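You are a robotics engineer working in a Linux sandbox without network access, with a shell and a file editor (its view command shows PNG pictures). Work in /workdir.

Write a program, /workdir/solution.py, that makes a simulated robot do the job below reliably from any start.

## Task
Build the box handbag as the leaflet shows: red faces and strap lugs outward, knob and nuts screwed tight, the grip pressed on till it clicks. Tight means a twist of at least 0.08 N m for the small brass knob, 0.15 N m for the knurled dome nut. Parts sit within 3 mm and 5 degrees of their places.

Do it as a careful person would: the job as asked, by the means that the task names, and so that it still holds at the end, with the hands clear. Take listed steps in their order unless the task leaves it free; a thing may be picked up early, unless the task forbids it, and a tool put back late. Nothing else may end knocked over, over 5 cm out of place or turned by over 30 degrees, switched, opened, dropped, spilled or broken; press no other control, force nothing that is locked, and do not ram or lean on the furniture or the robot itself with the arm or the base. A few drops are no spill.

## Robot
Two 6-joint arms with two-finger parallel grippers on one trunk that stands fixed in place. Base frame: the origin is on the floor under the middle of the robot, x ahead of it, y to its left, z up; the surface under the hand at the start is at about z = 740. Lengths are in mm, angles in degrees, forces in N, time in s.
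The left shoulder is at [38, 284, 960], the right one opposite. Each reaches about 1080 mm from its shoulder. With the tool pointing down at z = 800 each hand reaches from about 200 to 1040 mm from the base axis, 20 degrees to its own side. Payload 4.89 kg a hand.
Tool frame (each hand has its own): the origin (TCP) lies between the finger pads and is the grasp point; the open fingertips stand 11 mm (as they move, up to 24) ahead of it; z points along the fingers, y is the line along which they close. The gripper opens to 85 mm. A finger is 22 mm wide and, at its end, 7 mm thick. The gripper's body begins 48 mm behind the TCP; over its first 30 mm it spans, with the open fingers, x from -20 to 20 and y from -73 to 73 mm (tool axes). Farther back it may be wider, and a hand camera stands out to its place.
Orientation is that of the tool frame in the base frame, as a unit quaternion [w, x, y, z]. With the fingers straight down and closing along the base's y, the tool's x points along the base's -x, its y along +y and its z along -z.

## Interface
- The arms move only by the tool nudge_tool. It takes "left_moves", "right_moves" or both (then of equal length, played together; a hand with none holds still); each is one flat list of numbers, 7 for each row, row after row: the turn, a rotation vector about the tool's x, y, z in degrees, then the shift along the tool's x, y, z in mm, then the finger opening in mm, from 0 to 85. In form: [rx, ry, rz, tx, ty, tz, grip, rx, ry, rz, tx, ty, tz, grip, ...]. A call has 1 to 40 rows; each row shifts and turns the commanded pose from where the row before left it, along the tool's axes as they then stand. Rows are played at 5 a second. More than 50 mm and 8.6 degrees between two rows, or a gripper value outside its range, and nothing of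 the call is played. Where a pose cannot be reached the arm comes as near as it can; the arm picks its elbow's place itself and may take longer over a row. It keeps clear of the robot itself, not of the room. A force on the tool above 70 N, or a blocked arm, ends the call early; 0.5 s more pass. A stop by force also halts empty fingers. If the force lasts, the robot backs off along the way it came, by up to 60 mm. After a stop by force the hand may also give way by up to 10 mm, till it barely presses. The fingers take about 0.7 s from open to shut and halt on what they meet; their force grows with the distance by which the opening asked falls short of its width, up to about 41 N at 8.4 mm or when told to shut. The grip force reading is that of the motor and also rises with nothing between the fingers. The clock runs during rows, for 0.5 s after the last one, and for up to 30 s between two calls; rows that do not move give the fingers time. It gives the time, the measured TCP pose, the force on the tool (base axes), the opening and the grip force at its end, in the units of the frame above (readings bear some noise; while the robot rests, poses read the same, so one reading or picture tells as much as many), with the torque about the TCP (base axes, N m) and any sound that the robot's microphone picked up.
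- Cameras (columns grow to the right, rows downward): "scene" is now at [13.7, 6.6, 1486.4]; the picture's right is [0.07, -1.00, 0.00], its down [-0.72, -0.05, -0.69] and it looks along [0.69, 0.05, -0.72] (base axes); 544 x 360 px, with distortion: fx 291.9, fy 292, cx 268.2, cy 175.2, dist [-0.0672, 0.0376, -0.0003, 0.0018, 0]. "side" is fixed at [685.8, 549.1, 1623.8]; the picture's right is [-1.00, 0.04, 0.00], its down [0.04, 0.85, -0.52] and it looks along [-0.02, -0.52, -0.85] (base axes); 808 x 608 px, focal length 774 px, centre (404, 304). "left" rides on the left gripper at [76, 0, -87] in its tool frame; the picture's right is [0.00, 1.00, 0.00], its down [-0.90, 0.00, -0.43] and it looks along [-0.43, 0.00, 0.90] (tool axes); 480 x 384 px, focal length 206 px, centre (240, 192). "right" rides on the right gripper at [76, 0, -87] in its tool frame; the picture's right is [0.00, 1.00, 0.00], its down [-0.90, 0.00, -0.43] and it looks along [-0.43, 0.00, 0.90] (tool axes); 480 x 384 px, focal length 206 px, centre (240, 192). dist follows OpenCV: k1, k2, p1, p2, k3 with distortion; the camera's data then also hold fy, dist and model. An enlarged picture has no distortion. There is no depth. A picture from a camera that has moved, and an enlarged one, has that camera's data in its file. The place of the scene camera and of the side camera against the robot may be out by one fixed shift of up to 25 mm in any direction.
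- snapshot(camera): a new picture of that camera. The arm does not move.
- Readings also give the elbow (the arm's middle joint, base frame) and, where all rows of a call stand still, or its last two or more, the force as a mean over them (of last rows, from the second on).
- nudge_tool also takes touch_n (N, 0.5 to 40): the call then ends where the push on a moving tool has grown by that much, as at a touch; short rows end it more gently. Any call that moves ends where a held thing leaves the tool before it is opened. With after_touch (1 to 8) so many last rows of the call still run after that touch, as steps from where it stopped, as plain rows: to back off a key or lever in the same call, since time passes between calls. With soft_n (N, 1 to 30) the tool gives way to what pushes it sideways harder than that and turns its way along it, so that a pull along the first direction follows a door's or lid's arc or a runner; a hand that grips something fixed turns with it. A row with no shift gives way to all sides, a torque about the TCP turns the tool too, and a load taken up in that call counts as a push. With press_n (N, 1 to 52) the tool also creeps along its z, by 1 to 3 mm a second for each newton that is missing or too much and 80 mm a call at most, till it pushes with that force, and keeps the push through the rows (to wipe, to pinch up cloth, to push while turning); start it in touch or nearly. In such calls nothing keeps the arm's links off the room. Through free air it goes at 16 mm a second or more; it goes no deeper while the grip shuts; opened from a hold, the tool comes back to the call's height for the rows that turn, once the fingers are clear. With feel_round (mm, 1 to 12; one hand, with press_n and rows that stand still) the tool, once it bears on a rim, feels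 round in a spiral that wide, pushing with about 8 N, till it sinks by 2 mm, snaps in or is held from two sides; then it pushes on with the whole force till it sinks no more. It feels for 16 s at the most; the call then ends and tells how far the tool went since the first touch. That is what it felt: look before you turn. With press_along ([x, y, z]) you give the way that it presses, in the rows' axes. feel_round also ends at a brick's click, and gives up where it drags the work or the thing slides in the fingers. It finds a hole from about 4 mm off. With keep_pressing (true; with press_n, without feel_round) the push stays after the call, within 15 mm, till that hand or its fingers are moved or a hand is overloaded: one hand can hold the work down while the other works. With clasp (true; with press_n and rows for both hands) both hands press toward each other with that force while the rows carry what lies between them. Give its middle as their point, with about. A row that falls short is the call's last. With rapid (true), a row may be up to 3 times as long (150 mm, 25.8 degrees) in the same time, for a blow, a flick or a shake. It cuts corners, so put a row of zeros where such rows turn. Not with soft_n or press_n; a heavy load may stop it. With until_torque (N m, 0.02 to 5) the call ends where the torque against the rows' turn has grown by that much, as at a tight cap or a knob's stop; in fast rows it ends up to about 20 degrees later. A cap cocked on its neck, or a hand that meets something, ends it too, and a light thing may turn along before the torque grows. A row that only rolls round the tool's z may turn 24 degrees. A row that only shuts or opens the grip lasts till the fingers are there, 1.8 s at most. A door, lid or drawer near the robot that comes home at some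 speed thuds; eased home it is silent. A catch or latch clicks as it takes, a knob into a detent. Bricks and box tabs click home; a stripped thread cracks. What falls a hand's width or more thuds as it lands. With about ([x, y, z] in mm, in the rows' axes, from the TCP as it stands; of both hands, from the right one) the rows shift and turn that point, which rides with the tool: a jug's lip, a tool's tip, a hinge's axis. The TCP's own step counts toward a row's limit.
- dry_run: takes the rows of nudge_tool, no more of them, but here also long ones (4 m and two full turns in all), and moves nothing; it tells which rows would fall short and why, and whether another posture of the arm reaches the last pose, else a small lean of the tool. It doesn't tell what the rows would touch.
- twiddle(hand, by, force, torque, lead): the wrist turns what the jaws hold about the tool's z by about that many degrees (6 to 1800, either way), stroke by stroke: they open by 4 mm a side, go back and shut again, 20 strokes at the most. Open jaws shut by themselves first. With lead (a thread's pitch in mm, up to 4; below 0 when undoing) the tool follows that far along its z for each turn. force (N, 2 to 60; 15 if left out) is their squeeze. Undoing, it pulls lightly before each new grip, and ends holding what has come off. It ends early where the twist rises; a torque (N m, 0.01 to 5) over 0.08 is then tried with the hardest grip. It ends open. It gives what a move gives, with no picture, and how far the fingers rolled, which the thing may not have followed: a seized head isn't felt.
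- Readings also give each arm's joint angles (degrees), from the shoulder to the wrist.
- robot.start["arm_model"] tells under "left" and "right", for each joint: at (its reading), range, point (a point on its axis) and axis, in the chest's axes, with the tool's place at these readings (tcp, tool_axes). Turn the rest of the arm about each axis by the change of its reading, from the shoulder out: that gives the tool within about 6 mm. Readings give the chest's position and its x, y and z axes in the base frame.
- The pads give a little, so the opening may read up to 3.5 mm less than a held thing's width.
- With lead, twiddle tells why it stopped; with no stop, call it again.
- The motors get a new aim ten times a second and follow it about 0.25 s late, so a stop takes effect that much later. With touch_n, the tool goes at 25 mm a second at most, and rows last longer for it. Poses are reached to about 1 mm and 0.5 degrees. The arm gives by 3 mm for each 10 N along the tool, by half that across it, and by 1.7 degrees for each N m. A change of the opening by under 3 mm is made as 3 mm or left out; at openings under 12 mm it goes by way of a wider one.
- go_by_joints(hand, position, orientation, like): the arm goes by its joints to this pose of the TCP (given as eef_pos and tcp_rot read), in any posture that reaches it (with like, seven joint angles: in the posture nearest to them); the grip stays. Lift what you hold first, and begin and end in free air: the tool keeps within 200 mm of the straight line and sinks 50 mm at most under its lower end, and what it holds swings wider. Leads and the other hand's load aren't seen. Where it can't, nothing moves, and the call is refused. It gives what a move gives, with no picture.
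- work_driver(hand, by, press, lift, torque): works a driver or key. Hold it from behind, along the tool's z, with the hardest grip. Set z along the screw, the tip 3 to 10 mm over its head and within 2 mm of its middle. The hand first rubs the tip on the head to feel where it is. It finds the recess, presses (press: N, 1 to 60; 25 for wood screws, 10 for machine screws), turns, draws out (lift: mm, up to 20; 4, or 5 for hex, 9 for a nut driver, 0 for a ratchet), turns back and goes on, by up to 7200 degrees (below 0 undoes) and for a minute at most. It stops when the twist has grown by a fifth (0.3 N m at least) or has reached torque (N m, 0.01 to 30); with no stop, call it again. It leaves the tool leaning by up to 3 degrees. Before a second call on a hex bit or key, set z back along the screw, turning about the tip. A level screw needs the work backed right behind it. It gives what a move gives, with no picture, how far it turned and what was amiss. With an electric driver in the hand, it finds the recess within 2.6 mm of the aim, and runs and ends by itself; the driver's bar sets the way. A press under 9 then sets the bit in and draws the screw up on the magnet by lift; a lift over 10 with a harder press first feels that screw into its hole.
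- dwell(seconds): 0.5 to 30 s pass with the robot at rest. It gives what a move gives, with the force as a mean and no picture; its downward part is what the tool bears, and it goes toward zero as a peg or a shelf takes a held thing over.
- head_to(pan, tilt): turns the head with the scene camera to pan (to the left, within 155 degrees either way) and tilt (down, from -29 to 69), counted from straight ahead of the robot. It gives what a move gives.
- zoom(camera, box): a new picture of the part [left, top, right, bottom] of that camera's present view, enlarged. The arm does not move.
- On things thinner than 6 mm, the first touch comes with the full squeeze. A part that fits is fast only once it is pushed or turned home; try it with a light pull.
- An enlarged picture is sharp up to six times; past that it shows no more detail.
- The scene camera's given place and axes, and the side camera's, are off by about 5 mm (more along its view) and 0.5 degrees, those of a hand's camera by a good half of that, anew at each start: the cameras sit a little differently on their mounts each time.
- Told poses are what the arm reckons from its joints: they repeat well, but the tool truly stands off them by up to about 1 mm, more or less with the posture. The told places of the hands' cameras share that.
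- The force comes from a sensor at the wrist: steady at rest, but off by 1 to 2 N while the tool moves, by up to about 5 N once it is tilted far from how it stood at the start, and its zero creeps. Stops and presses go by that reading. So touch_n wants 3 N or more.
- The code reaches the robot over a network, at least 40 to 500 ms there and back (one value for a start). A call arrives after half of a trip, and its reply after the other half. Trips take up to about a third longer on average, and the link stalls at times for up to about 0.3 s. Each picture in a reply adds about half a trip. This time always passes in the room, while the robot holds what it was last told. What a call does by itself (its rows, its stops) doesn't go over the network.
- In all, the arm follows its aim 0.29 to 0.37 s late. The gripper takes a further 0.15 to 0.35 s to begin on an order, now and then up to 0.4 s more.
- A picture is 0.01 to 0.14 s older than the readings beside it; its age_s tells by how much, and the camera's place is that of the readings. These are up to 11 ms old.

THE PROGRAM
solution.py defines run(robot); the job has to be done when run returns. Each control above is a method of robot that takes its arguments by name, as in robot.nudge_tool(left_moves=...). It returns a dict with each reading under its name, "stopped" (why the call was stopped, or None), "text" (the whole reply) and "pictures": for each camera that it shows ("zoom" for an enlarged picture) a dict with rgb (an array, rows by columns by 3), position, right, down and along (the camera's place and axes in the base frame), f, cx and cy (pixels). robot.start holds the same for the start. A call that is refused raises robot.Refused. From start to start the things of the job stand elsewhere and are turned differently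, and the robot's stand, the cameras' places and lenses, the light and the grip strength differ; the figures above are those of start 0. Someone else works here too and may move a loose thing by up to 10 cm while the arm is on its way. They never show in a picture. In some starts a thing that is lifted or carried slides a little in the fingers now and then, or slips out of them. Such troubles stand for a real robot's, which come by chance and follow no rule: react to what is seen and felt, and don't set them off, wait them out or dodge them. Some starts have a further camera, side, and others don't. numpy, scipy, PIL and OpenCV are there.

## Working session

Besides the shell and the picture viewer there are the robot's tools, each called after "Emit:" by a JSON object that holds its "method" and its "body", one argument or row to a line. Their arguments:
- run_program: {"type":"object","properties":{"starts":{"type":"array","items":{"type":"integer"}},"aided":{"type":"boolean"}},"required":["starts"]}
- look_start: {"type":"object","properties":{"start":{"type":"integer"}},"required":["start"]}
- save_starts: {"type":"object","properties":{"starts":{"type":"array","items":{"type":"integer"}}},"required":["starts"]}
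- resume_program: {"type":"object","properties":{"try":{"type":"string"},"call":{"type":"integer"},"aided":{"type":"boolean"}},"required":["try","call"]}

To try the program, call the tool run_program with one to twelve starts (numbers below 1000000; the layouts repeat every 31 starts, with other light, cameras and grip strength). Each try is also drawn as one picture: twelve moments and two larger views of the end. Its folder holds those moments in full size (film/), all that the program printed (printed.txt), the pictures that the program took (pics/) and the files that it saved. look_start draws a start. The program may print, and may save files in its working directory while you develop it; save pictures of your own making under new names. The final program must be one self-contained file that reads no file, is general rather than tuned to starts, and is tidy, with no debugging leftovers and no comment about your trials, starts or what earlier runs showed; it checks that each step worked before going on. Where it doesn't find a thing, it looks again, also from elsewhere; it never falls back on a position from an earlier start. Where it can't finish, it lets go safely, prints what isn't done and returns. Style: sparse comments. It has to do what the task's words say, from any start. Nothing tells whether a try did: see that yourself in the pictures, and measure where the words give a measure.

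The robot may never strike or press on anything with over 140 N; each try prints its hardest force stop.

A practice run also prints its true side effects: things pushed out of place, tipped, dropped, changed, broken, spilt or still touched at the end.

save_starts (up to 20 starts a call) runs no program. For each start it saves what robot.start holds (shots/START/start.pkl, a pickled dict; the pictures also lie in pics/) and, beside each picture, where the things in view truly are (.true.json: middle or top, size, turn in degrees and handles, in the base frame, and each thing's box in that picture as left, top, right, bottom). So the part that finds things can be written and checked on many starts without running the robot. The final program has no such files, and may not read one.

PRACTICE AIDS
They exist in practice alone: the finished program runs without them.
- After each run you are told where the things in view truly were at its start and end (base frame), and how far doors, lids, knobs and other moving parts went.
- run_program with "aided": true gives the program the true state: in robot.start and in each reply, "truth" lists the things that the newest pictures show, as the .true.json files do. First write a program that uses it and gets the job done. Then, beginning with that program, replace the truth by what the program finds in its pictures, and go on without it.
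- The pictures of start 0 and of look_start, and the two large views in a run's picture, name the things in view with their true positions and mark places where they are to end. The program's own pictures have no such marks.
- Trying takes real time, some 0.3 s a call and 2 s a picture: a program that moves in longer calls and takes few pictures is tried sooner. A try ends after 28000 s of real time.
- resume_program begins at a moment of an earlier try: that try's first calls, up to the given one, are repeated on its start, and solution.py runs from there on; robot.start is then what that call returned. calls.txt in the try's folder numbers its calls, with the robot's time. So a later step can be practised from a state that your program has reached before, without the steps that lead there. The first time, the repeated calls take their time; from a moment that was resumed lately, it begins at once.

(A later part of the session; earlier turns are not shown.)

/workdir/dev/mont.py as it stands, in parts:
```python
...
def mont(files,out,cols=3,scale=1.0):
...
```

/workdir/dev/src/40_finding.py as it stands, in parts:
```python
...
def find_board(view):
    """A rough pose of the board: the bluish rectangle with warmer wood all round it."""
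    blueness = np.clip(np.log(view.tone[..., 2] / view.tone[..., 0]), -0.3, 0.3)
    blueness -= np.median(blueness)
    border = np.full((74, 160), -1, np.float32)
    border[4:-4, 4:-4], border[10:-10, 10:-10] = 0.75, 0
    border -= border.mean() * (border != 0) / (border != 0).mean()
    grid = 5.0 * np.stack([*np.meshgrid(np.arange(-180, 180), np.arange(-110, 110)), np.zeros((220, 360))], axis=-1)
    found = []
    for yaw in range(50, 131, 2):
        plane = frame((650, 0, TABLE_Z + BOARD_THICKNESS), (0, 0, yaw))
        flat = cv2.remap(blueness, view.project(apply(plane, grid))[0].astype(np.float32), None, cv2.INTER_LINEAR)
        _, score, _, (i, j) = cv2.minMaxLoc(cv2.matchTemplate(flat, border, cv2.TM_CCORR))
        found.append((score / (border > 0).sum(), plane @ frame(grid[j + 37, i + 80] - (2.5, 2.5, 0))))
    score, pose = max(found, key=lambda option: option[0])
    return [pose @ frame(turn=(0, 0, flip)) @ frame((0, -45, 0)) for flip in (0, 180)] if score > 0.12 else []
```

```bash
cd /workdir; cat dev/src/60_planning.py
```

```text
# ---------------------------------------------------------------- planning

def spots(xs, y, z):
    return [(x, y, z) for x in xs]


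def all_round(width, *heights):
    return [(frame(turn=(0, 0, a))[:3, 0], width, [(0, 0, z) for z in heights], (3.5, -1)) for a in range(0, 180, 15)]


def panel_pinches(height, z, depth):
    return [(Y, 4, spots((0, 20, -20), 0, z), (depth,)), (Z, height, spots((40, -40, 60, -60, 15, -15), 0, height / 2), (0.8,))]


# Where the fingers can close on a part: along which line, its width there, spots for the pads (best first),
# and how far the fingertips may reach past such a spot.
PINCHES = {
    'end': [(X, 20, [(0, 0, 66), (0, 10, 66), (0, -10, 66), (0, 0, 16)], (10, 4)),
            (Y, 58, [(0, 0, 66), (0, 0, 41), (0, 0, 16)], (7, 1))],
    'divider': panel_pinches(68, 56, 10),
    'badge': panel_pinches(76, 70, 7),
    'pocket': panel_pinches(76, 70, 7),
    'rim': [(Y, 58, spots((0, 20, -20, 45, -45, 70, -70), 0, 4), (6, 2.5, -1)),
            (Z, 8, spots((40, -40), 22, 4) + spots((40, -40), -22, 4), (6,))],
    'top': [(Y, 46, spots((0, 20, -20, 45, -45), 0, 8), (5, 1.5, -1)), (Z, 11, spots((40, -40), 0, 5.5), (0,))],
    'lug': [(Y, 22, spots((3, 12), 0, 2), (3.5, 0.8, -2)), (X, 38.7, [(10.65, 0, 2)], (3.5, 0.8, -2))],
    'handle': [(Y, 7.8, spots((0, 12, -12, 22, -22), 0, 56.3), (12,)), (Z, 7.8, spots((22, -22), 0, 56.3), (6, 2.7))],
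    'grip': [(Y, 18, spots((0, 12, -12), 0, 8), (6, 0)), (X, 56, [(0, 0, 8)], (6, 0, -2))],
    'collar': all_round(17.2, 5.1, 2.5),
    'knob': all_round(17.8, 6, 3.5, 9),
    'nut': all_round(20.8, 5.5, 3, 8),
}


class Grasp:
    """A tool pose in a part's frame. An upright one comes straight from the part's top, near its middle."""

    def __init__(self, closing, width, spot, toward, depth, cost):
        self.width, self.cost, self.toward = width, cost, toward
        self.upright = toward[2] < -0.999 and abs(spot[0]) <= 20
        self.pose = np.eye(4)
        self.pose[:3] = np.array([np.cross(closing, toward), closing, toward, spot + (depth - fingertip(width)) * toward]).T

    def fits(self, shape):
        """Whether the pads meet the part and the rest of the hand does not."""
        shut, ajar = [clearance([gripper(self.pose, max(self.width + d, 0))], [Body('', np.eye(4), shape)]) for d in (-4, 4)]
        return shut < -1.2 and ajar > 0

    def upside(self, kind):
        """The side that comes to lie upward when the part is put down with the hand as upright as can be."""
        up = -self.toward * (1, 1, 1.01 if self.toward[2] < 0 else 0.99)
        axis = np.abs(up).argmax()
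        return unit(up * (1, 1, 0)) if kind in ROUND and abs(up[2]) < np.hypot(*up[:2]) else np.eye(3)[axis] * np.sign(up[axis])

    def lowest(self, pose):
        """Height of the lowest corner of the fingertips, with the part at a pose."""
        half = self.width / 2
        return apply(pose @ self.pose, box((-11, 11), (-half - 7.5, half + 7.5), (fingertip(self.width),)))[:, 2].min()


@lru_cache(None)
def grasps_of(kind):
    found = []
    for k, (closing, width, places, depths) in enumerate(PINCHES[kind]):
        first = Y if abs(closing[2]) > 0.5 else Z
        for turn in range(0, 360, 15):
            toward = frame(turn=closing * turn)[:3, :3] @ first
            found += [Grasp(sign * closing, width, np.array(spot), toward, depth, 2 * i + 3 * j + 6 * k * (kind not in ROUND))
                      for i, spot in enumerate(places) for j, depth in enumerate(depths) for sign in (1, -1)]
    return found


def backed(pose, distance):
    return pose @ frame((0, 0, -distance))


def room(arm, pose, opening, obstacles, seed=None, load=()):
    """How much room the arm and its load have at a pose; far below zero where it cannot get there."""
    joints = arm.solve(pose, seed)
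    if joints is None:
        return -99.0
    least = clearance([gripper(pose, opening), *load], obstacles)
    links = arm.links(joints)
    return min([least] + [body.distance(links, 100) - 54 for body in obstacles])


def finger_room(pose, width, obstacles):
    """Room for the fingers to come round something and shut, and the opening that gives it."""
    ground = [b for b in obstacles if b.kind in ('table', 'board')]
    others = [b for b in obstacles if b not in ground]
    best, shut = (-99.0, width), min(5 * clearance([gripper(pose, width)], ground), clearance([gripper(pose, width)], others))
    for opening in np.minimum(width + np.array((16, 9, 6)), 85) if shut > 1 else ():
        least = min(shut, 5 * clearance([gripper(pose, opening)], ground),
                    clearance([gripper(backed(pose, d), opening) for d in (0, 25, 60)], others))
        if least > best[0] + 1:
            best = least, opening
        if least > 4.5:
            break
    return best


def reaches(arm, poses, obstacles):
    """Whether the arm gets to all the poses with its links clear."""
    joints = [arm.solve(pose) for pose in poses]
    return all(j is not None and all(b.distance(arm.links(j), 100) > 60 for b in obstacles) for j in joints)


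def route(arm, goal, obstacles):
    """Waypoints to a goal, raised as little as gives room all the way."""
    opening, heights = max(arm.opening, arm.asked), (40, 80, 130, 190, 260)

    def room_at(T):
        return room(arm, T, opening, obstacles, arm.joints, [arm.load.at(T @ arm.hold)] if arm.load else [])

    def free(a, b, need):
        return all(room_at(T) > need for T in arm.between(a, b, 25, 15))

    def lifts(T):
        need, found = min(room_at(T) - 1, 10), []
        for foot in [T] + [backed(T, d) for d in (40, 80) if T[2, 2] > -0.98 and free(T, backed(T, d), need)]:
            chain = [T, foot] if foot is not T else [T]
            found.append(chain)
            for height in heights:
                if not free(chain[-1], raised(foot, height), need):
                    break
                chain = chain + [raised(foot, height)]
                found.append(chain[:2 if foot is not T else 1] + chain[-1:])
        return [chain for chain in found if room_at(chain[-1]) > 10]

    if free(arm.pose, goal, 10):
        return [goal]
    pairs = sorted(itertools.product(lifts(arm.pose), lifts(goal)), key=lambda p: p[0][-1][2, 3] + p[1][-1][2, 3])
    for inward in (0, 120):
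        for out, back in pairs:
            between = arm.between(out[-1], back[-1], 25, 15)
            way = [out[-1]] + [frame((-inward, 0, 0)) @ between[len(between) // 2]] * bool(inward) + [back[-1]]
            if all(free(a, b, 10) for a, b in zip(way, way[1:])):
                return out[1:-1] + way + back[-2::-1]
    raise Trouble(f'no free way for the {arm.name} hand')


class Seat:
    """A part's place in the bag's frame.

    `entry` is the height over it at which the part may first touch; `guide` is the kind of part that it fits to."""

    def __init__(self, kind, at, yaw, entry, guide='tips'):
        self.kind, self.entry, self.guide = kind, entry, guide
        turns = range(0, 360, 15) if kind in ROUND else (0, 180) if kind in REVERSIBLE else (0,)
        self.poses = [frame(at, (0, 0, yaw + turn)) for turn in turns]
        self.pose, self.body = self.poses[0], None


def leaflet_steps():
    def pair(kind, z):
        return [Seat(kind, (ROD_X, 0, z), 0, ROD_TOP - z), Seat(kind, (-ROD_X, 0, z), 180, ROD_TOP - z)]

    return [*pair('end', 16), Seat('divider', (0, 0, 21), 0, 77, 'end'),
            Seat('badge', (0, 21, 21), 0, 77, 'end'), Seat('pocket', (0, -21, 21), 180, 77, 'end'),
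            Seat('rim', (0, 0, 98), 0, ROD_TOP - 98), Seat('top', (0, 0, 101), 0, 5, 'rim'),
            Seat('knob', (0, 0, 112), 0, 7, 'top'), *pair('lug', 106), *pair('collar', 110),
            Seat('handle', (0, 0, 120), 0, ROD_TOP - 120), *pair('nut', 124), Seat('grip', (0, 0, 169), 0, 11, 'handle')]


class Bench:
    """What stands where, and what the arms can do among it."""

    def __init__(self, arms):
        self.arms, self.seats, self.loose = arms, leaflet_steps(), []
        self.table = Body('table', frame((0, 0, TABLE_Z)))
        self.board = self.base = self.leaflet = None

    @property
    def bag(self):
        return [self.base] + [seat.body for seat in self.seats if seat.body]

    def things(self, *but):
        return [b for b in [self.table, self.board, self.leaflet, *self.bag, *self.loose] if b and b not in but]

    def other(self, arm):
        return self.arms[arm is self.arms[0]]

    def takes(self, part, wanted, things):
        """Ways (arm, grasp, opening) to take a part by a wanted grasp: the best first, the tight ones last."""
        ways, tight = [], []
        for grasp in filter(wanted, grasps_of(part.kind)):
            tool = part.pose @ grasp.pose
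            if tool[2, 2] < -0.64 and abs(tool[2, 1]) < 0.42 and grasp.lowest(part.pose) > TABLE_Z + 0.9:
                ways.append((grasp.cost + angle(tool[:3, 2], -Z) / 10 + 20 * abs(tool[2, 1]), grasp, tool))
        for _, grasp, tool in sorted(ways, key=lambda way: way[0]):
            space, opening = finger_room(tool, grasp.width, things)
            if space > 1 and grasp.fits(part.shape):
                for arm in sorted(self.arms, key=lambda arm: -arm.side * part.middle[1]):
                    if reaches(arm, (tool, backed(tool, 65), raised(tool, 40)), things):
                        if space > 4.5:
                            yield arm, grasp, opening
                        else:
                            tight.append((-space, arm, grasp, opening))
        yield from (way[1:] for way in sorted(tight, key=lambda way: round(way[0])))

    def seat_for(self, arm, grasp, part, seat):
        """The way round in which the arm can best bring a part to its seat by this grasp, if it can."""
        best, bag = (np.inf, None), self.bag
        around = self.things(part, *bag)
        for pose in seat.poses if grasp.upright else ():
            tool = self.base.pose @ pose @ grasp.pose
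            across = np.degrees(np.arctan2(*(pose @ grasp.pose)[:2, 1])) % 180
            if seat.kind == 'nut' and min(across, 180 - across) > 1:
                continue
            joints = [arm.solve(T) for T in (tool, raised(tool, seat.entry + 25))]
            if any(j is None for j in joints) or abs(joints[0][5]) >= best[0] or seat.kind in SCREWED and abs(joints[0][5]) > 110:
                continue
            if (clearance([gripper(tool, grasp.width + 6)], bag) > 0.5
                    and min(room(arm, raised(tool, h), grasp.width + 8, around) for h in (0, 40)) > 5):
                best = abs(joints[0][5]), pose
        return best[1]

    def free_places(self, part, up):
        """Poses on the board, with that side of the part up and room round it; the nearest first."""
        if part.kind in PANELS and up[2] > 0.5:
            places = [self.board.pose @ frame((RACK_X, y, 0), (0, 0, yaw)) for y in RACK_YS for yaw in (0, 180)]
            yield from (T for T in places if clearance([part.at(T)], [b for b in self.loose if b is not part]) > 12)
            return
        lying = tipped(np.eye(4), up, Z, (0, 0, 0)) @ frame(-part.shape.middle)
        lying = raised(lying, -apply(lying, part.shape.corners)[:, 2].min())
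        around = [Body('fittings', self.board.pose), self.leaflet] + [b for b in self.loose if b is not part]
        grid = [self.board.pose @ frame((x, y, 0)) for x in range(-330, 331, 30) for y in range(-80, 171, 30)]
        grid.sort(key=lambda T: np.linalg.norm(T[:3, 3] - part.middle) + 0.5 * abs(T[1, 3]))
        for margin in (29, 12):
            for place, yaw in itertools.product(grid, range(0, 360, 45)):
                body = part.at(place @ frame(turn=(0, 0, yaw)) @ lying)
                on_board = (np.abs(apply(inv(self.board.pose), body.corners)[:, :2] - (0, 45)) < (360, 140)).all()
                if on_board and clearance([body], around) > margin and clearance([body], self.bag, 80) > 45 + margin:
                    yield body.pose

    def place_for(self, arm, grasp, part, up, good=lambda: True):
        """Where the arm can put the part down with that side up, and `good` holds once it lies there."""
        things, origin, tries = self.things(part), part.pose, 0
        for pose in itertools.islice(self.free_places(part, up), 160):
            drop = max(0, self.board.pose[2, 3] + 1.3 - grasp.lowest(pose))
            if drop > (8 if part.kind in ROUND else 4.5) or tries > 12:
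                break
            tool = raised(pose, drop) @ grasp.pose
            if finger_room(tool, grasp.width, things)[0] > 4.5 and reaches(arm, (tool, backed(tool, 65), raised(tool, 40)), things):
                part.pose, tries = pose, tries + 1
                fine, part.pose = good(), origin
                if fine:
                    return pose
        return None

    def way_in(self, part, seat, things):
        """A way (arm, grasp, opening, seat pose) to take a part and set it straight in."""
        for arm, grasp, opening in itertools.islice(self.takes(part, lambda grasp: grasp.upright, things), 40):
            if (pose := self.seat_for(arm, grasp, part, seat)) is not None:
                return arm, grasp, opening, pose
        return None

    def meeting(self, giver, given, taken, part):
        """A pose of the part in the air at which the other arm can take it over."""
        taker, things = self.other(giver), self.things(part)
        down, across = unit(given.toward + taken.toward), unit(given.toward - taken.toward)
        turn = np.eye(4)
        turn[:3, :3] = np.array([-Z, -giver.side * Y, np.cross(Z, giver.side * Y)]).T @ [down, across, np.cross(down, across)]
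        for z, yaw in itertools.product((130, 210), (0, 25, -25, 50, -50)):
            at = apply(self.board.pose, (0, 130, z))
            pose = frame(at, (0, 0, yaw)) @ turn @ frame(-part.shape.middle)
            first, second = pose @ given.pose, pose @ taken.pose
            if min(room(giver, T, 85, things, load=[part.at(pose)]) for T in (first, backed(first, 60))) > 15:
                links = [Body('link', frame(point)) for point in giver.links(giver.solve(first))]
                if min(room(taker, T, taken.width + 16, things + links) for T in (second, backed(second, 65))) > 15:
                    return pose
        return None
```

```bash
cd /workdir; cat dev/src/70_job.py
```

```text
# ---------------------------------------------------------------- the job

def refit(trial, views, others, axes):
    return fit([trial], views, others, reaches=(2.5, 1.5, 0.8, 0.4, 0.3), spread=(3, 1, 3, 0.5, 5, 1), axes=axes)


def next_offset(misses):
    """The likeliest sideways offset of an opening, given the offsets at which it was missed and by how much at least."""
    grid = np.array(list(itertools.product(np.arange(-3, 3.1, 0.15), repeat=2)))
    chance = 1 / (1 + (grid ** 2).sum(axis=1) / 0.9 ** 2) ** 2
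    for offset, window, trust in misses:
        chance *= 1 - trust * np.exp(-(np.linalg.norm(grid - offset, axis=1) / (1.15 * window)) ** 4)
    return grid[chance.argmax()]


class Job(Bench):
    def __init__(self, robot):
        super().__init__([Arm(robot, 'left'), Arm(robot, 'right')])
        self.robot, self.head = robot, Head(robot)

    # ------------------------------------------------------------ getting about

    def carry(self, arm, goal):
        arm.go(*route(arm, goal, self.things(arm.load) + self.other(arm).bulk()))

    def park(self, arm):
        goal = pointing((380, arm.side * 470, 1100))
        if gap(arm.pose, goal)[0] > 20:
            self.carry(arm, goal)

    def travel(self, arm, goal):
        self.park(self.other(arm))
        self.carry(arm, goal)

    # ------------------------------------------------------------ looking

    def calibrate(self, arm):
        """Looks at a rod from many sides, to learn how the hand's camera sits on its mount and where the bag stands."""
        views, rod = [], apply(self.base.pose, (arm.side * ROD_X, 0, 0))
        for yaw, lean in ((-90, (0, 0, 0)), (0, (0, -25, 0)), (0, (0, 12, 0)), (60, (25 * arm.side, 0, 0)),
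                          (90, (0, 0, 0)), (150, (0, 0, 0))):
            pose = pointing(rod + 60 * Z, arm.side * yaw, lean) @ frame((-35, 0, -135))
            if room(arm, pose, 85, self.things()) > 12:
                self.travel(arm, pose)
                views += [arm.look(rod + box((-40, 40), (-40, 40), (0, ROD_TOP)), 5),
                          arm.look(apply(self.base.pose, box((-130, 130), (-60, 60), (0,))), 5)]
        views += self.overview(arm)
        marks = [Body(kind, self.base.pose) for kind in ('board', 'base', 'tips')]
        options = dict(spread=(20, 20, 0, 0, 0, 3), cameras={arm.name: (4, 4, 4, 0.4, 0.4, 0.4)})
        fit(marks[:2], views, self.loose, search=12, reaches=(2.5, 1.5, 1), **options)
        marks[2].pose = marks[0].pose
        fit(marks, views, self.loose, search=3, reaches=(1, 0.6, 0.4, 0.3), **options)
        arm.fix = views[0].fix
        return marks[0].pose, views

    def calibrate_head(self):
        views = [self.head.look(apply(self.base.pose, box(xs, (-120, 210), (0, ROD_TOP))), 5, self.bulk())
                 for xs in ((-380, -100), (-140, 140), (100, 380))]
        marks = [Body(kind, self.base.pose) for kind in ('board', 'base', 'tips')]
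        options = dict(spread=(0,) * 6, cameras={'scene': (15, 15, 15, 0.5, 0.5, 0.5)})
        fit(marks[:2], views, self.loose, search=30, reaches=(8, 5, 3, 2, 1.2), **options)
        fit(marks, views, self.loose, reaches=(2, 1.2, 0.7, 0.5), **options)
        self.head.fix = views[0].fix

    def bulk(self):
        return [body for arm in self.arms for body in arm.bulk()]

    def overview(self, arm):
        """Pictures of the arm's side of the table."""
        views = []
        for x, y, yaw in ((-130, 190, 0), (-10, 280, -75), (-100, 330, 60)):
            pose = pointing(self.base.pose[:3, 3] + (x, arm.side * y, 300), arm.side * yaw)
            if room(arm, pose, 85, self.things()) > 12:
                self.travel(arm, pose)
                views += arm.sweep()
        return views

    def from_afar(self, points, margin, marks):
        """A picture from the head, with its camera's place trimmed to the marks in it."""
        view = self.head.look(points, margin, self.bulk())
        fit([b.at(b.pose) for b in marks], [view], self.loose, search=3, reaches=(1.5, 1, 0.6), spread=(0,) * 6,
            cameras={'scene': (2, 2, 0, 0, 0, 0)})
        return view

    def resting(self, part):
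        """The part laid flat on what bears it, if it nearly lies so."""
        axes = np.vstack([part.pose[:3, :3].T, -part.pose[:3, :3].T])
        up = axes[axes[:, 2].argmax()]
        flat = part.at(tipped(part.pose, up, Z, part.middle))
        heights = TABLE_Z + np.array([0, BOARD_THICKNESS, BOARD_THICKNESS + 8]) - flat.corners[:, 2].min()
        height = heights[np.abs(heights).argmin()]
        return flat.at(raised(flat.pose, height)) if angle(up, Z) < 6 and abs(height) < 4 else None

    def measure(self, part, views):
        """Fits a part to close pictures; one that lies flat is held to that."""
        things = self.things(part)
        agree = fit([part], views, things, search=8)
        if flat := self.resting(part):
            racked = part.kind in PANELS and abs(flat.pose[2, 2]) > 0.9
            axes = frame(flat.middle * (1, 1, 0) + (0, 0, flat.corners[:, 2].min()), turn_of(flat.pose) * racked)
            score = fit([flat], views, things, reaches=(2, 1.2, 0.7, 0.4), spread=(3, 3, 0, 3 * racked, 0, 3), axes=axes)
            if score > agree - 0.12 or racked:
                agree, part.pose = score, flat.pose
        return agree

    def inspect(self, arm, part, grasp, opening):
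        """Measures a part from two places, the last of them right over the grasp."""
        views, arm.asked = [], float(opening)
        tool = part.pose @ grasp.pose
        aside = [tool @ frame((x, y, -110)) for x, y in ((-80, 50), (-80, -50), (0, 80), (0, -80), (-80, 0))]
        aside = [T for T in aside if room(arm, T, opening, self.things()) > 12][:1]
        for pose in aside + [backed(tool, 65)]:
            self.travel(arm, pose)
            views.append(arm.look(part.corners, 12))
        if part.kind in PANELS:
            views.append(self.from_afar(part.corners, 40, [self.board]))
        return self.measure(part, views)

    def measure_hold(self, arm, afar=()):
        """Measures how the load sits in the fingers; with a view from afar, also whether it has slid."""
        part = arm.load
        views = [arm.look(np.vstack([part.corners, part.corners - 8 * Z]), 5), *afar]
        part.pose = arm.pose @ arm.hold
        spread = (2, 1, 0, 0.5 * (part.kind in ('end', 'rim')), 0, 1 * (part.kind not in ROUND))
        agree = fit([part], views, self.bag, reaches=(1.5, 1, 0.6, 0.4, 0.3), spread=spread, axes=arm.pose)
        unslid = part.pose
        for slide, pitch in itertools.product((0, 3, 6, 9, 13), (0, -4, 4, -9, 9)) if afar else ():
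            trial = part.at(raised(arm.pose @ frame(turn=(0, pitch, 0)) @ arm.hold, -slide))
            score = refit(trial, views, self.bag, arm.pose)
            if score > agree + 0.04 and np.abs(trial.corners - apply(unslid, part.shape.corners)).max() > 1.8:
                agree, part.pose = score, trial.pose
        arm.hold = inv(arm.pose) @ part.pose
        return agree

    # ------------------------------------------------------------ taking and putting down

    def close_on(self, arm, part, grasp):
        tool = part.pose @ grasp.pose
        arm.go(backed(tool, 30))
        if not arm.move(tool, step=5, touch_n=5) and gap(arm.pose, tool)[0] > 2:
            raise Trouble(f'the fingers met something at the {part.kind}')
        arm.fingers(grasp.width - 10)
        if abs(arm.opening - grasp.width + 0.7) > 2.5:
            raise Trouble(f'the fingers missed the {part.kind}')
        arm.load, arm.grasp, hold = part, grasp, inv(arm.pose) @ part.pose
        hold = frame((0, -apply(inv(arm.pose), tool[:3, 3])[1], 0)) @ hold
        arm.hold = tipped(hold, hold[:3, :3] @ grasp.pose[:3, 1], Y, (0, 0, 10))

    def take(self, arm, part, grasp, opening):
        self.inspect(arm, part, grasp, opening)
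        self.close_on(arm, part, grasp)
        self.measure_hold(arm)
        arm.go(raised(arm.pose, 30), step=12)

    def let_go(self, arm, gap=8):
        arm.load = None
        arm.fingers(arm.grasp.width + gap)

    def put_down(self, arm, pose):
        part, tool = arm.load, pose @ inv(arm.hold)
        self.carry(arm, raised(tool, 35))
        arm.move(raised(tool, -3), step=2.5, rest=0, touch_n=4)
        arm.move(raised(arm.pose, 0.6))
        self.let_go(arm, 9)
        part.pose = pose
        arm.go(backed(arm.pose, 60), step=15)

    def hand_over(self, giver, grasp, pose):
        taker, part = self.other(giver), giver.load
        self.carry(giver, pose @ inv(giver.hold))
        taker.asked = min(grasp.width + 16, 85.0)
        self.carry(taker, backed(part.pose @ grasp.pose, 65))
        views = [arm.look(part.corners, 12) for arm in self.arms]
        for view in views:
            view.hands = [arm.hand() for arm in self.arms]
        fit([part], views, search=6)
        self.close_on(taker, part, grasp)
        self.let_go(giver, 12)
        giver.go(backed(giver.pose, 60), step=15)
        self.park(giver)
        self.measure_hold(taker)

    # ------------------------------------------------------------ setting in

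    def place_of(self, seat):
        """Where a part has to go, as the parts that guide it now stand."""
        guides = [s for s in self.seats if s.kind == seat.guide]
        places = [s.body.pose @ inv(s.pose) @ seat.pose for s in guides] or [self.base.pose @ seat.pose]
        if len(places) == 1:
            return places[0]
        ends = [apply(s.body.pose @ inv(s.pose), (s.pose[0, 3] * 80 / ROD_X, *seat.pose[1:3, 3])) for s in guides]
        along = ends[0] - ends[1]
        return frame(np.mean(ends, axis=0), (0, 0, np.degrees(np.arctan2(along[1], along[0])))) @ frame(turn=turn_of(seat.pose))

    def sight(self, arm, seat):
        """By how much the bag appears shifted to this arm, in its present posture."""
        pose, eye, length = self.place_of(seat), (arm.pose @ arm.mount)[:3, 3], arm.load.shape.size[0]
        reach = 0 if length < 60 else ROD_X if seat.guide == 'tips' else length / 2
        spot = min(apply(pose, [(x, 0, seat.entry) for x in (-reach, reach)]), key=lambda p: np.linalg.norm(p - eye))
        view = arm.look(spot + box((-15, 15), (-15, 15), (-25, 0)), 12)
        view.hands.append(arm.load)
        guides = [b for b in self.bag if b.kind == seat.guide] or [Body('tips', self.base.pose), self.base]
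        seen = [b.at(b.pose) for b in guides]
        fit(seen, [view], [b for b in self.bag if b not in guides], search=3, reaches=(1.2, 0.7, 0.4, 0.3), spread=(2, 2, 0, 0, 0, 0))
        return seen[0].pose @ inv(guides[0].pose)

    def aim_at(self, arm, seat):
        """Brings the load beside its seat and looks at both; returns where the seat appears to this arm."""
        part = arm.load
        aside = (-45, 0, 0) if part.shape.size[0] < 60 and seat.kind != 'grip' else (0, 45, 0)
        over = raised(self.place_of(seat), seat.entry + 22) @ inv(arm.hold)
        self.carry(arm, next((T for T in (over @ frame(aside), over @ frame((0, -45, 0)))
                              if room(arm, T, arm.opening, self.things(part), load=[part.at(T @ arm.hold)]) > 11), over))
        shift = self.sight(arm, seat)
        marks = [b.at(shift @ b.pose) for b in [Body('tips', self.base.pose), *self.bag]]
        self.measure_hold(arm, [self.from_afar(np.vstack([part.corners, self.base.corners]), 10, marks)])
        return shift @ self.place_of(seat)

    def lower(self, arm, pose, seat):
        """Lowers the load toward a pose till something bears it; returns how high it then stands over that pose.

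        A panel goes into its slots one corner first. Long parts are lowered more gently, as they turn in the fingers."""
        tool = pose @ inv(arm.hold)
        step, force = (1.1, 3.5) if arm.load.shape.size[0] > 100 else (1.8, 6)
        if seat.kind in PANELS and arm.pose[2, 3] - tool[2, 3] > seat.entry:
            tilted = [raised(pose, seat.entry + h) @ frame((82 + x, 0, 0), (0, pitch, 0)) @ frame((-82, 0, 0)) @ inv(arm.hold)
                      for x, h, pitch in ((-1.4, 3, 3), (-1.4, -4.5, 3), (0.8, -4.5, 3), (0.8, -5, 0))]
            arm.move(tilted[0], step=5)
            if not arm.move(*tilted[1:], step=step, turn=0.4, rest=0, touch_n=force):
                return seat.entry
        gentle = seat.entry - 15 * (seat.kind not in PANELS)
        for floor, step, force in ((seat.entry + 3, 5, 6), (gentle, step, force), (6, 5, 7), (-3, 2, 6)):
            goal = raised(tool, max(floor, -3))
            if goal[2, 3] < arm.pose[2, 3] - 1 and not arm.move(goal, step=step, rest=0, touch_n=force):
                break
        return arm.pose[2, 3] - tool[2, 3]

    def set_in(self, arm, seat):
        """Lowers the load into its seat, lifting it and trying a little aside where it catches."""
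        home = {'end': 3.5, 'top': 3.4, 'knob': 99, 'nut': 99, 'grip': 99}.get(seat.kind, 7)
        misses = []
        for _ in range(4):
            pose, offset = self.aim_at(arm, seat), next_offset(misses)
            arm.go(frame((*offset, seat.entry + 14)) @ pose @ inv(arm.hold), step=15)
            for _ in range(3 if seat.kind in PANELS else 8):
                left = self.lower(arm, frame((*offset, 0)) @ pose, seat)
                if left < home:
                    return
                at_entry = left > seat.entry - 4
                misses.append((offset if seat.kind in PANELS else (arm.load.pose - pose)[:2, 3], 1.3 if at_entry else 0.5, 0.93))
                offset = next_offset(misses)
                arm.move(raised(arm.pose, 5 if at_entry else 2), frame((*offset, left + 4)) @ pose @ inv(arm.hold), step=3)
            arm.go(raised(arm.pose, seat.entry + 12 - left), step=8)
            misses = [(offset, window, 0.6) for offset, window, _ in misses]
        raise Trouble(f'the {seat.kind} did not go in')

    def mount(self, arm, seat, pose):
        part, seat.pose = arm.load, pose
        self.set_in(arm, seat)
        if seat.kind in ('knob', 'nut', 'grip'):
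            self.fasten(arm, seat)
        self.let_go(arm)
        self.loose.remove(part)
        seat.body = part.at(self.place_of(seat))
        arm.go(raised(arm.pose, 60), step=15)
        self.verify(arm, seat)

    def verify(self, arm, seat):
        """Looks at the bag from above: the base has play in its jig, and each part on its rods."""
        top = max(body.corners[:, 2].max() for body in self.bag)
        centre = self.base.pose[:3, 3] * (1, 1, 0) + (0, 0, top + 60)
        poses = [pointing(centre, yaw) @ frame((x, 0, 0)) for x in (-40, 0, 30) for yaw in (0, 180)]
        self.travel(arm, next(T for T in poses if room(arm, T, arm.opening, self.things()) > 12))
        views = [arm.look(apply(self.base.pose, box((x - 30, x + 30), (-30, 30), (80, ROD_TOP))), 5) for x in (-ROD_X, ROD_X)]
        marks = [Body(kind, self.base.pose) for kind in ('tips', 'base')]
        if fit(marks, views, self.bag[1:], search=3, reaches=(1.2, 0.7, 0.4, 0.3), spread=(2, 2, 0, 0, 0, 1)) > 0.6:
            motion = marks[0].pose @ inv(self.base.pose)
            for body in self.bag:
                body.pose = rigid(motion @ body.pose)
        views.append(arm.look(seat.body.corners, 8))
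        for body in [s.body for s in self.seats if s is seat or s.body and s.kind == 'end' and not self.seats[5].body]:
            fit([body], views, self.things(), reaches=(1.2, 0.7, 0.4, 0.3), spread=(1, 1, 0, 0, 0, 2))

    # ------------------------------------------------------------ what to do next

    def onward(self, arm, grasp, part, seat):
        """The step that sets a held part in, or puts it down ready for that."""
        if (pose := self.seat_for(arm, grasp, part, seat)) is not None:
            return partial(self.mount, arm, seat, pose)
        if grasp.toward[2] < -0.7 and part.kind not in PANELS:
            pose = self.place_for(arm, grasp, part, Z, lambda: self.way_in(part, seat, self.things(part)))
            return None if pose is None else partial(self.put_down, arm, pose)
        return None

    def passes(self, arm, grasp, part, seat):
        """Steps by which the other arm takes a held part over and goes on with it."""
        holding = [gripper(backed(grasp.pose, d), min(grasp.width + 12, 85)) for d in (0, 40)]
        choice = [g for g in grasps_of(part.kind) if (g.upright or g.toward[2] < -0.7 and part.kind not in PANELS)
                  and 60 < angle(g.toward, grasp.toward) < 136]
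        for taken in sorted(choice, key=lambda g: g.cost + 10 * (not g.upright) + abs(angle(g.toward, grasp.toward) - 90) / 10):
            if (clearance([gripper(backed(taken.pose, d), min(taken.width + 16, 85)) for d in (0, 40)], holding) > 9
                    and (pose := self.meeting(arm, grasp, taken, part)) is not None
                    and (step := self.onward(self.other(arm), taken, part, seat))):
                return [partial(self.hand_over, arm, taken, pose), step]
        return None

    def plan(self, part, seat, things, detours=2):
        """Steps that bring a part into its seat, or at least nearer to lying ready for that."""
        def ways(wanted, count):
            for arm, grasp, opening in itertools.islice(self.takes(part, wanted, things), count):
                yield arm, grasp, partial(self.take, arm, part, grasp, opening)

        if way := self.way_in(part, seat, things):
            arm, grasp, opening, pose = way
            return [partial(self.take, arm, part, grasp, opening), partial(self.mount, arm, seat, pose)]
        for arm, grasp, take in ways(lambda g: g.toward[2] < -0.7 and part.kind not in PANELS, 40):
            if step := self.onward(arm, grasp, part, seat):
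                return [take, step]
        for arm, grasp, take in ways(lambda g: part.shape.radius > 70, 16):
            if steps := self.passes(arm, grasp, part, seat):
                return [take, *steps]
        for depth, wanted in itertools.product(range(detours), (lambda g: abs(g.toward[2]) < 0.72, lambda g: g.toward[2] > 0.72)):
            for arm, grasp, take in ways(wanted, 6):
                pose = self.place_for(arm, grasp, part, grasp.upside(part.kind), lambda: self.plan(part, seat, self.things(part), depth))
                if pose is not None:
                    return [take, partial(self.put_down, arm, pose)]
        return None

    def clear_way(self, part, seat):
        """Steps that move a neighbour aside which keeps the hands from a part."""
        near = [b for b in self.loose if b is not part and b.kind not in PANELS and clearance([part], [b], 90) < 90]
        for body in sorted(near, key=lambda b: clearance([part], [b], 90)):
            if self.plan(part, seat, self.things(part, body)) and not self.burdens(body):
                for arm, grasp, opening in itertools.islice(self.takes(body, None, self.things(body)), 20):
                    if (pose := self.place_for(arm, grasp, body, grasp.upside(body.kind))) is not None:
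                        return [partial(self.take, arm, body, grasp, opening), partial(self.put_down, arm, pose)]
        return None

    def burdens(self, part):
        """Loose parts that lie on this one."""
        lifted = [part.at(raised(part.pose, h)) for h in (5, 10, 20)]
        return [b for b in self.loose if b is not part and clearance(lifted, [b]) < min(-1.5, clearance([part], [b]) - 0.5)]

    def advance(self, seat):
        """Does the next thing toward filling a seat."""
        parts = sorted((p for p in self.loose if p.kind == seat.kind), key=lambda p: gap(p.pose, self.place_of(seat))[0])
        plans = itertools.chain((self.plan(p, seat, self.things(p)) for p in parts if not self.burdens(p)),
                                (self.clear_way(p, seat) for p in parts))
        steps = next(filter(None, plans), None)
        if not steps:
            raise Trouble(f'found no way to take the {seat.kind}')
        for step in steps:
            step()
```

```bash
cd /workdir; cat dev/dbg.py dev/m1.py dev/off.py dev/show.py dev/brief.sh dev/build.py
```

```text
import pickle, base64, zlib, time, traceback
np.set_printoptions(suppress=True, precision=2, linewidth=170)
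LOG = open('log.txt', 'w')
class Spy:
    def __init__(self, robot):
        self.z, self.r, self.start, self.n, self.clock, self.truth = int('zoom' in robot.start.get('pictures', {})), robot, robot.start, 0, 0, None
    def __getattr__(self, name):
        def call(**k):
            out = getattr(self.r, name)(**k)
            self.n += 1
            self.z += name == 'zoom'
            self.clock = out.get('clock', self.clock)
            if 'truth' in out: self.truth = out['truth']
            if name != 'zoom':
                h = k.get('hand') or ('left' if 'left_moves' in k else 'right')
                mv = k.get(h + '_moves', [])
                opts = {a: b for a, b in k.items() if not a.endswith('_moves')}
                extra = [l for l in out['text'].split('\n') if not l.startswith(('left_', 'right_', 'clock', 'chest', 'head pan', 'left joints', 'right joints'))]
                log(' ', name[:5], h[0], len(mv) // 7, opts or '', out[h + '_eef_pos'], 'F', out[h + '_wrist_force'], 'T', out[h + '_wrist_torque'], 'w', out[h + '_width'], ' '.join(extra)[:400] if out['stopped'] or name != 'nudge_tool' or len(extra) > 1 else '')
            return out
        return call
SPY = None
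def log(*a):
    print(f'[{SPY.n} {SPY.clock:.0f}]' if SPY else '', *a, file=LOG, flush=True)
def six(T): return np.r_[T[:3, 3], turn_of(T)]
FITS = []
_view = View.__init__
def _init(self, *a, **k):
    _view(self, *a, **k); self.n = SPY.z
View.__init__ = _init
def packb(b): return (b.kind, b.pose.copy(), 2 * np.abs(b.shape.solids[4].points[:, 1]).min() if b.kind == 'gripper' else 0)
def packv(v): return dict(n=v.n, told=v.told, f=v.f, centre=v.centre, camera=v.camera, fix=v.fix.copy(), hands=[packb(h) for h in v.hands])
_fit = fit
QUIET = [False]
def fit(bodies, views, others=(), **k):
    who = traceback.extract_stack(limit=2)[0].name
    if who in ('search_kind', 'refine', 'polish', 'refit'): return _fit(bodies, views, others, **k)
    rec = dict(who=who, n=SPY.n, before=[packb(b) for b in bodies], views=[packv(v) for v in views], others=[packb(b) for b in others if b not in bodies], k=k)
    t = time.time()
    r = _fit(bodies, views, others, **k)
    rec.update(after=[packb(b) for b in bodies], agree=r, fixes=[v.fix.copy() for v in views])
    FITS.append(rec)
    ax = k.get('axes'); B, A = rec['before'][0][1], bodies[0].pose
    ax = frame(apply(B, bodies[0].shape.middle)) if ax is None else ax
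    log(f'FIT{len(FITS) - 1}', who, bodies[0].kind, round(r, 2), 'moved', six(inv(ax) @ A @ inv(B) @ ax), 'mid', bodies[0].middle, f'{time.time() - t:.1f}s')
    return r
NAMES = {'walnut bag end': 'end', 'badge leather panel': 'badge', 'pocket leather panel': 'pocket', 'cream divider': 'divider', 'walnut bag rim': 'rim', 'leather bag top': 'top', 'strap lug': 'lug', 'black collar': 'collar', 'brass bag handle': 'handle', 'small brass knob': 'knob', 'black leather grip': 'grip', 'knurled dome nut': 'nut'}
def from_truth(t):
    kind = NAMES[t['name']]
    yaw = t['yaw'] + (180 if kind in ('badge', 'pocket') else 0)
    if kind in ROUND: yaw = 0
    return Body(kind, frame(t['centre'], (0, 0, yaw)) @ frame(-shape_of(kind).middle))
def save(job):
    pickle.dump(FITS, open('fits.pkl', 'wb'))
def state(job):
    return dict(board=job.board.pose, base=job.base.pose, leaflet=job.leaflet.pose, loose=[(b.kind, b.pose) for b in job.loose], built=[(s.pose, s.body and s.body.pose) for s in job.seats],
                fix=[a.fix for a in job.arms], head=job.head.fix, asked=[a.asked for a in job.arms])

def traced(name):
    f = getattr(Job, name)
    def g(self, *a, **k):
        if name in ('take', 'put_down', 'hand_over', 'mount'): log('DO', name, a[0].name, *[x.kind if hasattr(x, 'kind') else six(x.pose if hasattr(x, 'pose') else x).round() if not np.isscalar(x) else x for x in a[1:]])
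        r = f(self, *a, **k)
        if name == 'measure_hold':
            log(name, round(r, 2), 'hold', six(a[0].hold @ a[0].grasp.pose))
            if FITS: FITS.append(dict(FITS[-1], who='hold', after=[packb(a[0].load)], agree=r))
        elif r is not None: log(name, np.round(r, 2))
        return r
    setattr(Job, name, g)
for name in ('measure_hold', 'lower', 'take', 'put_down', 'hand_over', 'mount'): traced(name)

def restore(robot, run, call):
    S = pickle.load(open(f'/workdir/runs/{run}/states.pkl', 'rb'))[call]
    robot.start = pickle.load(open(f'/workdir/runs/{run}/start.pkl', 'rb'))
    robot.n = call
    job = Job(robot)
    job.board, job.base, job.leaflet = [Body(k, S[k]) for k in ('board', 'base', 'leaflet')]
    job.loose = [Body(*b) for b in S['loose']]
    for s, (pose, at) in zip(job.seats, S['built']):
        s.pose, s.body = pose, None if at is None else Body(s.kind, at)
    job.head.fix = S['head']
    r = robot.dwell(seconds=0.5)
    for a, fix, asked in zip(job.arms, S['fix'], S['asked']):
        a.fix, a.asked = fix, asked
        a.read(r); a.aim = a.pose
    return job
def fasten(self, arm, seat):
    def where(tag): log('part', tag, six(inv(self.base.pose) @ arm.pose @ arm.hold), arm.joints[5], [(t['centre'], t['yaw'], t['tilt']) for t in SPY.truth if NAMES.get(t['name']) == seat.kind])
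    where('touch')
    if seat.kind == 'grip':
        for f in (8, 20, 35):
            arm.play([np.eye(4)] * 8, press_n=f); arm.look(arm.load.corners, 30); where(f)
        return
    arm.play([np.eye(4)] * 4, press_n=4); arm.look(arm.load.corners, 30); where('pressed')
    arm.play([frame(turn=(0, 0, 15))] * 3, press_n=4); arm.look(arm.load.corners, 30); where('turned')
    load, arm.load = arm.load, None
    arm.fingers(arm.grasp.width + 8); arm.look(load.corners, 30); where('open')
    arm.play([frame(turn=(0, 0, -15))] * 6); where('back')
    for by in (90, 360, 1800, 1800):
        r = self.robot.twiddle(hand=arm.name, by=by, force=15, torque=0.12 if seat.kind == 'knob' else 0.22, lead=1.0)
        arm.read(r); arm.aim = arm.pose
        arm.look(load.corners, 30); where('twiddled')
        if 'rose' in r['text'] or 'tight' in r['text'] or r['stopped']: break
Job.fasten = fasten
def run(robot):
    global SPY
    SPY = robot = Spy(robot)
    if RESUME: return steps(robot, restore(robot, *RESUME))
    job = Job(robot)
    T = robot.start['truth']
    d = [t['centre'] for t in T if t['name'] == 'cream divider'][0]
    B = frame((d[0] - 25, d[1] - 250, 749), (0, 0, 90))
    job.board, job.base = Body('board', B), Body('base', B)
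    job.leaflet = Body('leaflet', frame((d[0] - 25 + 205, d[1] - 280, 740)))
    job.loose = [from_truth(t) for t in T if t['name'] in NAMES]
    poses = [job.calibrate(a)[0] for a in job.arms]
    job.board.pose = job.base.pose = rigid(sum(poses) / 2)
    log('fix', [six(a.fix) for a in job.arms])
    steps(robot, job)
def steps(robot, job):
    states = {}
    try:
        if np.allclose(job.head.fix, np.eye(4)):
            for a in job.arms: job.park(a)
            job.calibrate_head()
        for seat in job.seats:
            if seat.body: continue
            states[SPY.n] = state(job); log('STATE')
            log('STEP', seat.kind)
            while not seat.body: job.advance(seat)
            log('TRUTH', [(t['centre'], t['yaw'], t['tilt'], t['foot_top_z']) for t in SPY.truth if NAMES.get(t['name']) == seat.kind])
    except Exception as e:
        print(SPY.n, repr(e)); log(traceback.format_exc())
    pickle.dump(robot.start, open('start.pkl', 'wb'))
    save(job); pickle.dump(states, open('states.pkl', 'wb'))
RESUME = ('015_start13', 253)
import sys,glob,pickle,json,os
sys.path.insert(0,'/workdir/dev')
from mont import mont
for f in sorted(glob.glob('/workdir/dev/src/*.py')):
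    exec(compile(open(f).read(),f,'exec'))
def draw(view,bodies,scale=1.0,others=()):
    im=cv2.resize(view.rgb,None,fx=scale,fy=scale,interpolation=cv2.INTER_CUBIC)
    for b in bodies:
        i=view.edges(b,list(bodies)+list(others))
        if len(i)==0: continue
        p=(view.project(apply(b.pose,b.shape.edge[i]))[0]+.5)*scale-.5
        for u in p: cv2.circle(im,(int(round(u[0])),int(round(u[1]))),1 if scale>=1.5 else 0,(0,255,0),-1)
    return im
def tool(p):
    T=frame(p['tcp'][0]);T[:3,:3]=p['tcp'][1];return T
def unpack(d,fix=np.eye(4)):
    P=d['told'];v=View(dict(rgb=d['rgb'],position=P[:3,3],right=P[:3,0],down=P[:3,1],along=P[:3,2],f=d['f'],cx=d['centre'][0]+.5,cy=d['centre'][1]+.5),d['camera'],d.get('fix',fix),[gripper(*h) for h in d['hands']])
    return v
np.set_printoptions(suppress=True,precision=2,linewidth=170)
def six(T): return np.r_[T[:3, 3], turn_of(T)]
def unb(b): return gripper(b[1],b[2]) if b[0]=='gripper' else Body(b[0],b[1].copy())
def loadv(run,d):
    P=d['told'];fs=sorted(glob.glob(f'{run}/pics/*_zoom.png'),key=lambda f:int(f.split('/')[-1].split('_')[0]))[d['n']-1:]
    rgb=cv2.imread(fs[0])[...,::-1].copy()
    v=View(dict(rgb=rgb,position=P[:3,3],right=P[:3,0],down=P[:3,1],along=P[:3,2],f=d['f'],cx=d['centre'][0]+.5,cy=d['centre'][1]+.5),d['camera'],d['fix'],[unb(h) for h in d['hands']])
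    v.n=d['n'];return v
def rundir(r): return r if '/' in r else glob.glob(f'/workdir/runs/{r}*')[0]
def fits(r): return pickle.load(open(rundir(r)+'/fits.pkl','rb'))
def replay(r,i):
    f=fits(r)[i]
    return [unb(b) for b in f['before']],[loadv(rundir(r),v) for v in f['views']],[unb(b) for b in f['others']],f
exec(open('/workdir/dev/off.py').read())
r=sys.argv[1];ims=[]
for i in sys.argv[2:]:
    B,V,O,f=replay(r,int(i))
    B=[unb(b) for b in f['after']]
    for v,x in list(zip(V,f['fixes']))[:4]:
        v.fix=x;im=draw(v,B,1.0,O);cv2.putText(im,f'{i} {f["who"]} {f["agree"]:.2f}',(4,14),0,.5,(255,255,0));ims.append(im)
mont(ims,'/workdir/pics/m.png',3,1.0)
#!/bin/bash
# brief.sh RUN : short log
sed -n '/STEP/,$p' /workdir/runs/$1*/log.txt | grep -E "${2:-FIT|STEP|lower|TRUTH|measure|Trouble|Error}" | grep -v "FIT.*measure_hold" | cut -c1-${3:-130}
import sys,glob
src=''.join(open(f).read() for f in sorted(glob.glob('/workdir/dev/src/*.py')))
extra=''.join(open('/workdir/dev/'+f).read() for f in sys.argv[1:])
open('/workdir/solution.py','w').write(src.rstrip()+'\n'+('\n\n'+extra if extra else ''))
```

```bash
cd /workdir; ls runs/008_start0 runs/008_start0/pics | head -70; cat /tmp/b.py; cat dev/mont.py; ls shots shots/0 shots/0/pics
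```

```text
runs/008_start0:
calls.txt
data.pkl
film
film.png
pics
printed.txt
solution.py

runs/008_start0/pics:
000_left.json
000_left.png
000_right.json
000_right.png
000_scene.json
000_scene.png
000_side.json
000_side.png
001_zoom.json
001_zoom.png
002_zoom.json
002_zoom.png
006_zoom.json
006_zoom.png
007_zoom.json
007_zoom.png
008_zoom.json
008_zoom.png
009_zoom.json
009_zoom.png
011_zoom.json
011_zoom.png
012_zoom.json
012_zoom.png
013_zoom.json
013_zoom.png
014_zoom.json
014_zoom.png
017_zoom.json
017_zoom.png
018_zoom.json
018_zoom.png
019_zoom.json
019_zoom.png
020_zoom.json
020_zoom.png
022_zoom.json
022_zoom.png
023_zoom.json
023_zoom.png
026_zoom.json
026_zoom.png
027_zoom.json
027_zoom.png
029_zoom.json
029_zoom.png
030_zoom.json
030_zoom.png
033_zoom.json
033_zoom.png
034_zoom.json
034_zoom.png
036_zoom.json
036_zoom.png
037_zoom.json
037_zoom.png
040_zoom.json
040_zoom.png
041_zoom.json
041_zoom.png
exec(open('/workdir/dev/opt.py').read().split("if __name__")[0].replace("exec(open('/workdir/dev/off.py').read())","exec(open('/workdir/dev/off.py').read())"))
import inspect
src=open('/workdir/dev/src/40_finding.py').read().replace("    return [pose @","    print(round(score,2),end=' ')\n    return [pose @");exec(src)
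for s in range(20):
    job,T=mkjob(s);p=dict(pickle.load(open(f'/workdir/shots/{s}/start.pkl','rb'))['pictures']['scene'])
    K=np.array([[p['f'],0,p['cx']],[0,p.get('fy',p['f']),p['cy']],[0,0,1]]);K2=K.copy();K2[1,1]=p['f']
    if 'dist' in p: p['rgb']=cv2.undistort(p['rgb'],K,np.array(p['dist']),None,K2)
    t=time.time();P=find_board(View(p,'scene'))
    print(s,p['rgb'].shape,round(p['f']),six(inv(job.board.pose)@P[0])[[0,1,5]] if P else None,round(time.time()-t,1))
import sys,glob
from PIL import Image, ImageDraw
def mont(files,out,cols=3,scale=1.0):
    ims=[Image.open(f).convert('RGB') if isinstance(f,str) else Image.fromarray(f) for f in files]
    w=int(max(i.width for i in ims)*scale);h=int(max(i.height for i in ims)*scale)
    o=Image.new('RGB',(cols*w,((len(ims)+cols-1)//cols)*h))
    for k,i in enumerate(ims):
        i=i.resize((int(i.width*scale),int(i.height*scale)),Image.LANCZOS)
        if isinstance(files[k],str): ImageDraw.Draw(i).text((2,2),files[k].split('/')[-1][:-4],fill=(255,255,0))
        o.paste(i,((k%cols)*w,(k//cols)*h))
    o.save(out)
if __name__=='__main__':
    mont(sys.argv[3:],'/workdir/pics/m.png',int(sys.argv[1]),float(sys.argv[2]))
shots:
0
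1
10
11
12
13
14
15
16
17
18
19
2
3
4
5
6
7
8
9

shots/0:
pics
start.pkl

shots/0/pics:
000_left.json
000_left.png
000_left.true.json
000_right.json
000_right.png
000_right.true.json
000_scene.json
000_scene.png
000_scene.true.json
000_side.json
000_side.png
000_side.true.json
```

View /workdir/start0/pics/000_scene.png

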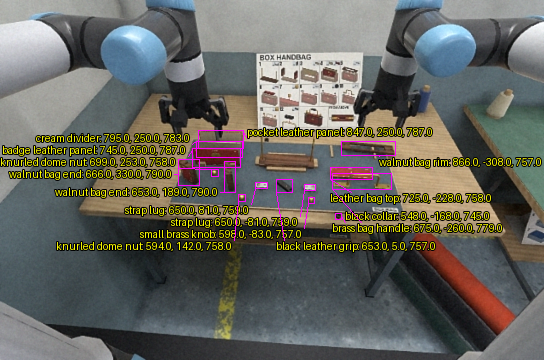

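```bash
cd /workdir; export OMP_NUM_THREADS=1 OPENBLAS_NUM_THREADS=1; sed -i 's/if score > 0.12 else/if score > 0.05 else/' dev/src/40_finding.py; python3 /tmp/b.py; python3 - <<'E'
import sys,pickle,cv2
sys.path.insert(0,'/workdir/dev')
from mont import mont
ims=[]
for s in range(20):
    p=pickle.load(open(f'/workdir/shots/{s}/start.pkl','rb'))['pictures']['scene']
    ims.append(p['rgb'][20:270,60:500].copy())
mont(ims,'/workdir/pics/m.png',4,1.0)
E
```

```text
0.12 0 (360, 544, 3) 292 [ -7.5 -12.5   0. ] 0.5
0.1 1 (360, 544, 3) 275 [7.5 7.5 0. ] 0.5
0.11 2 (360, 544, 3) 230 [ 7.5 12.5  0. ] 0.5
0.09 3 (360, 544, 3) 261 [12.5  2.5  0. ] 0.3
0.1 4 (360, 544, 3) 250 [ 2.5 17.5  0. ] 0.5
0.09 5 (360, 544, 3) 232 [ 7.5 12.5  0. ] 0.5
0.12 6 (360, 544, 3) 234 [-2.5 -2.5  0. ] 0.3
0.11 7 (360, 544, 3) 233 [17.5  7.5  0. ] 0.3
0.11 8 (360, 544, 3) 252 [22.5 12.5  0. ] 0.3
0.13 9 (360, 544, 3) 244 [12.5 -2.5  0. ] 0.3
0.12 10 (360, 544, 3) 222 [ 2.5 -2.5  0. ] 0.3
0.1 11 (360, 544, 3) 291 [7.5 2.5 0. ] 0.3
0.11 12 (360, 544, 3) 289 [-7.5  7.5  0. ] 0.3
0.11 13 (360, 544, 3) 261 [12.5  7.5  0. ] 0.3
0.11 14 (360, 544, 3) 224 [-12.5  17.5   0. ] 0.3
0.12 15 (360, 544, 3) 232 [ 2.5 -2.5  0. ] 0.3
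0.1 16 (360, 544, 3) 218 [-12.5  12.5   0. ] 0.3
0.11 17 (360, 544, 3) 282 [-7.5 12.5  0. ] 0.3
0.09 18 (360, 544, 3) 244 [-2.5 -2.5  0. ] 0.3
0.1 19 (360, 544, 3) 229 [-2.5 17.5  0. ] 0.3
```

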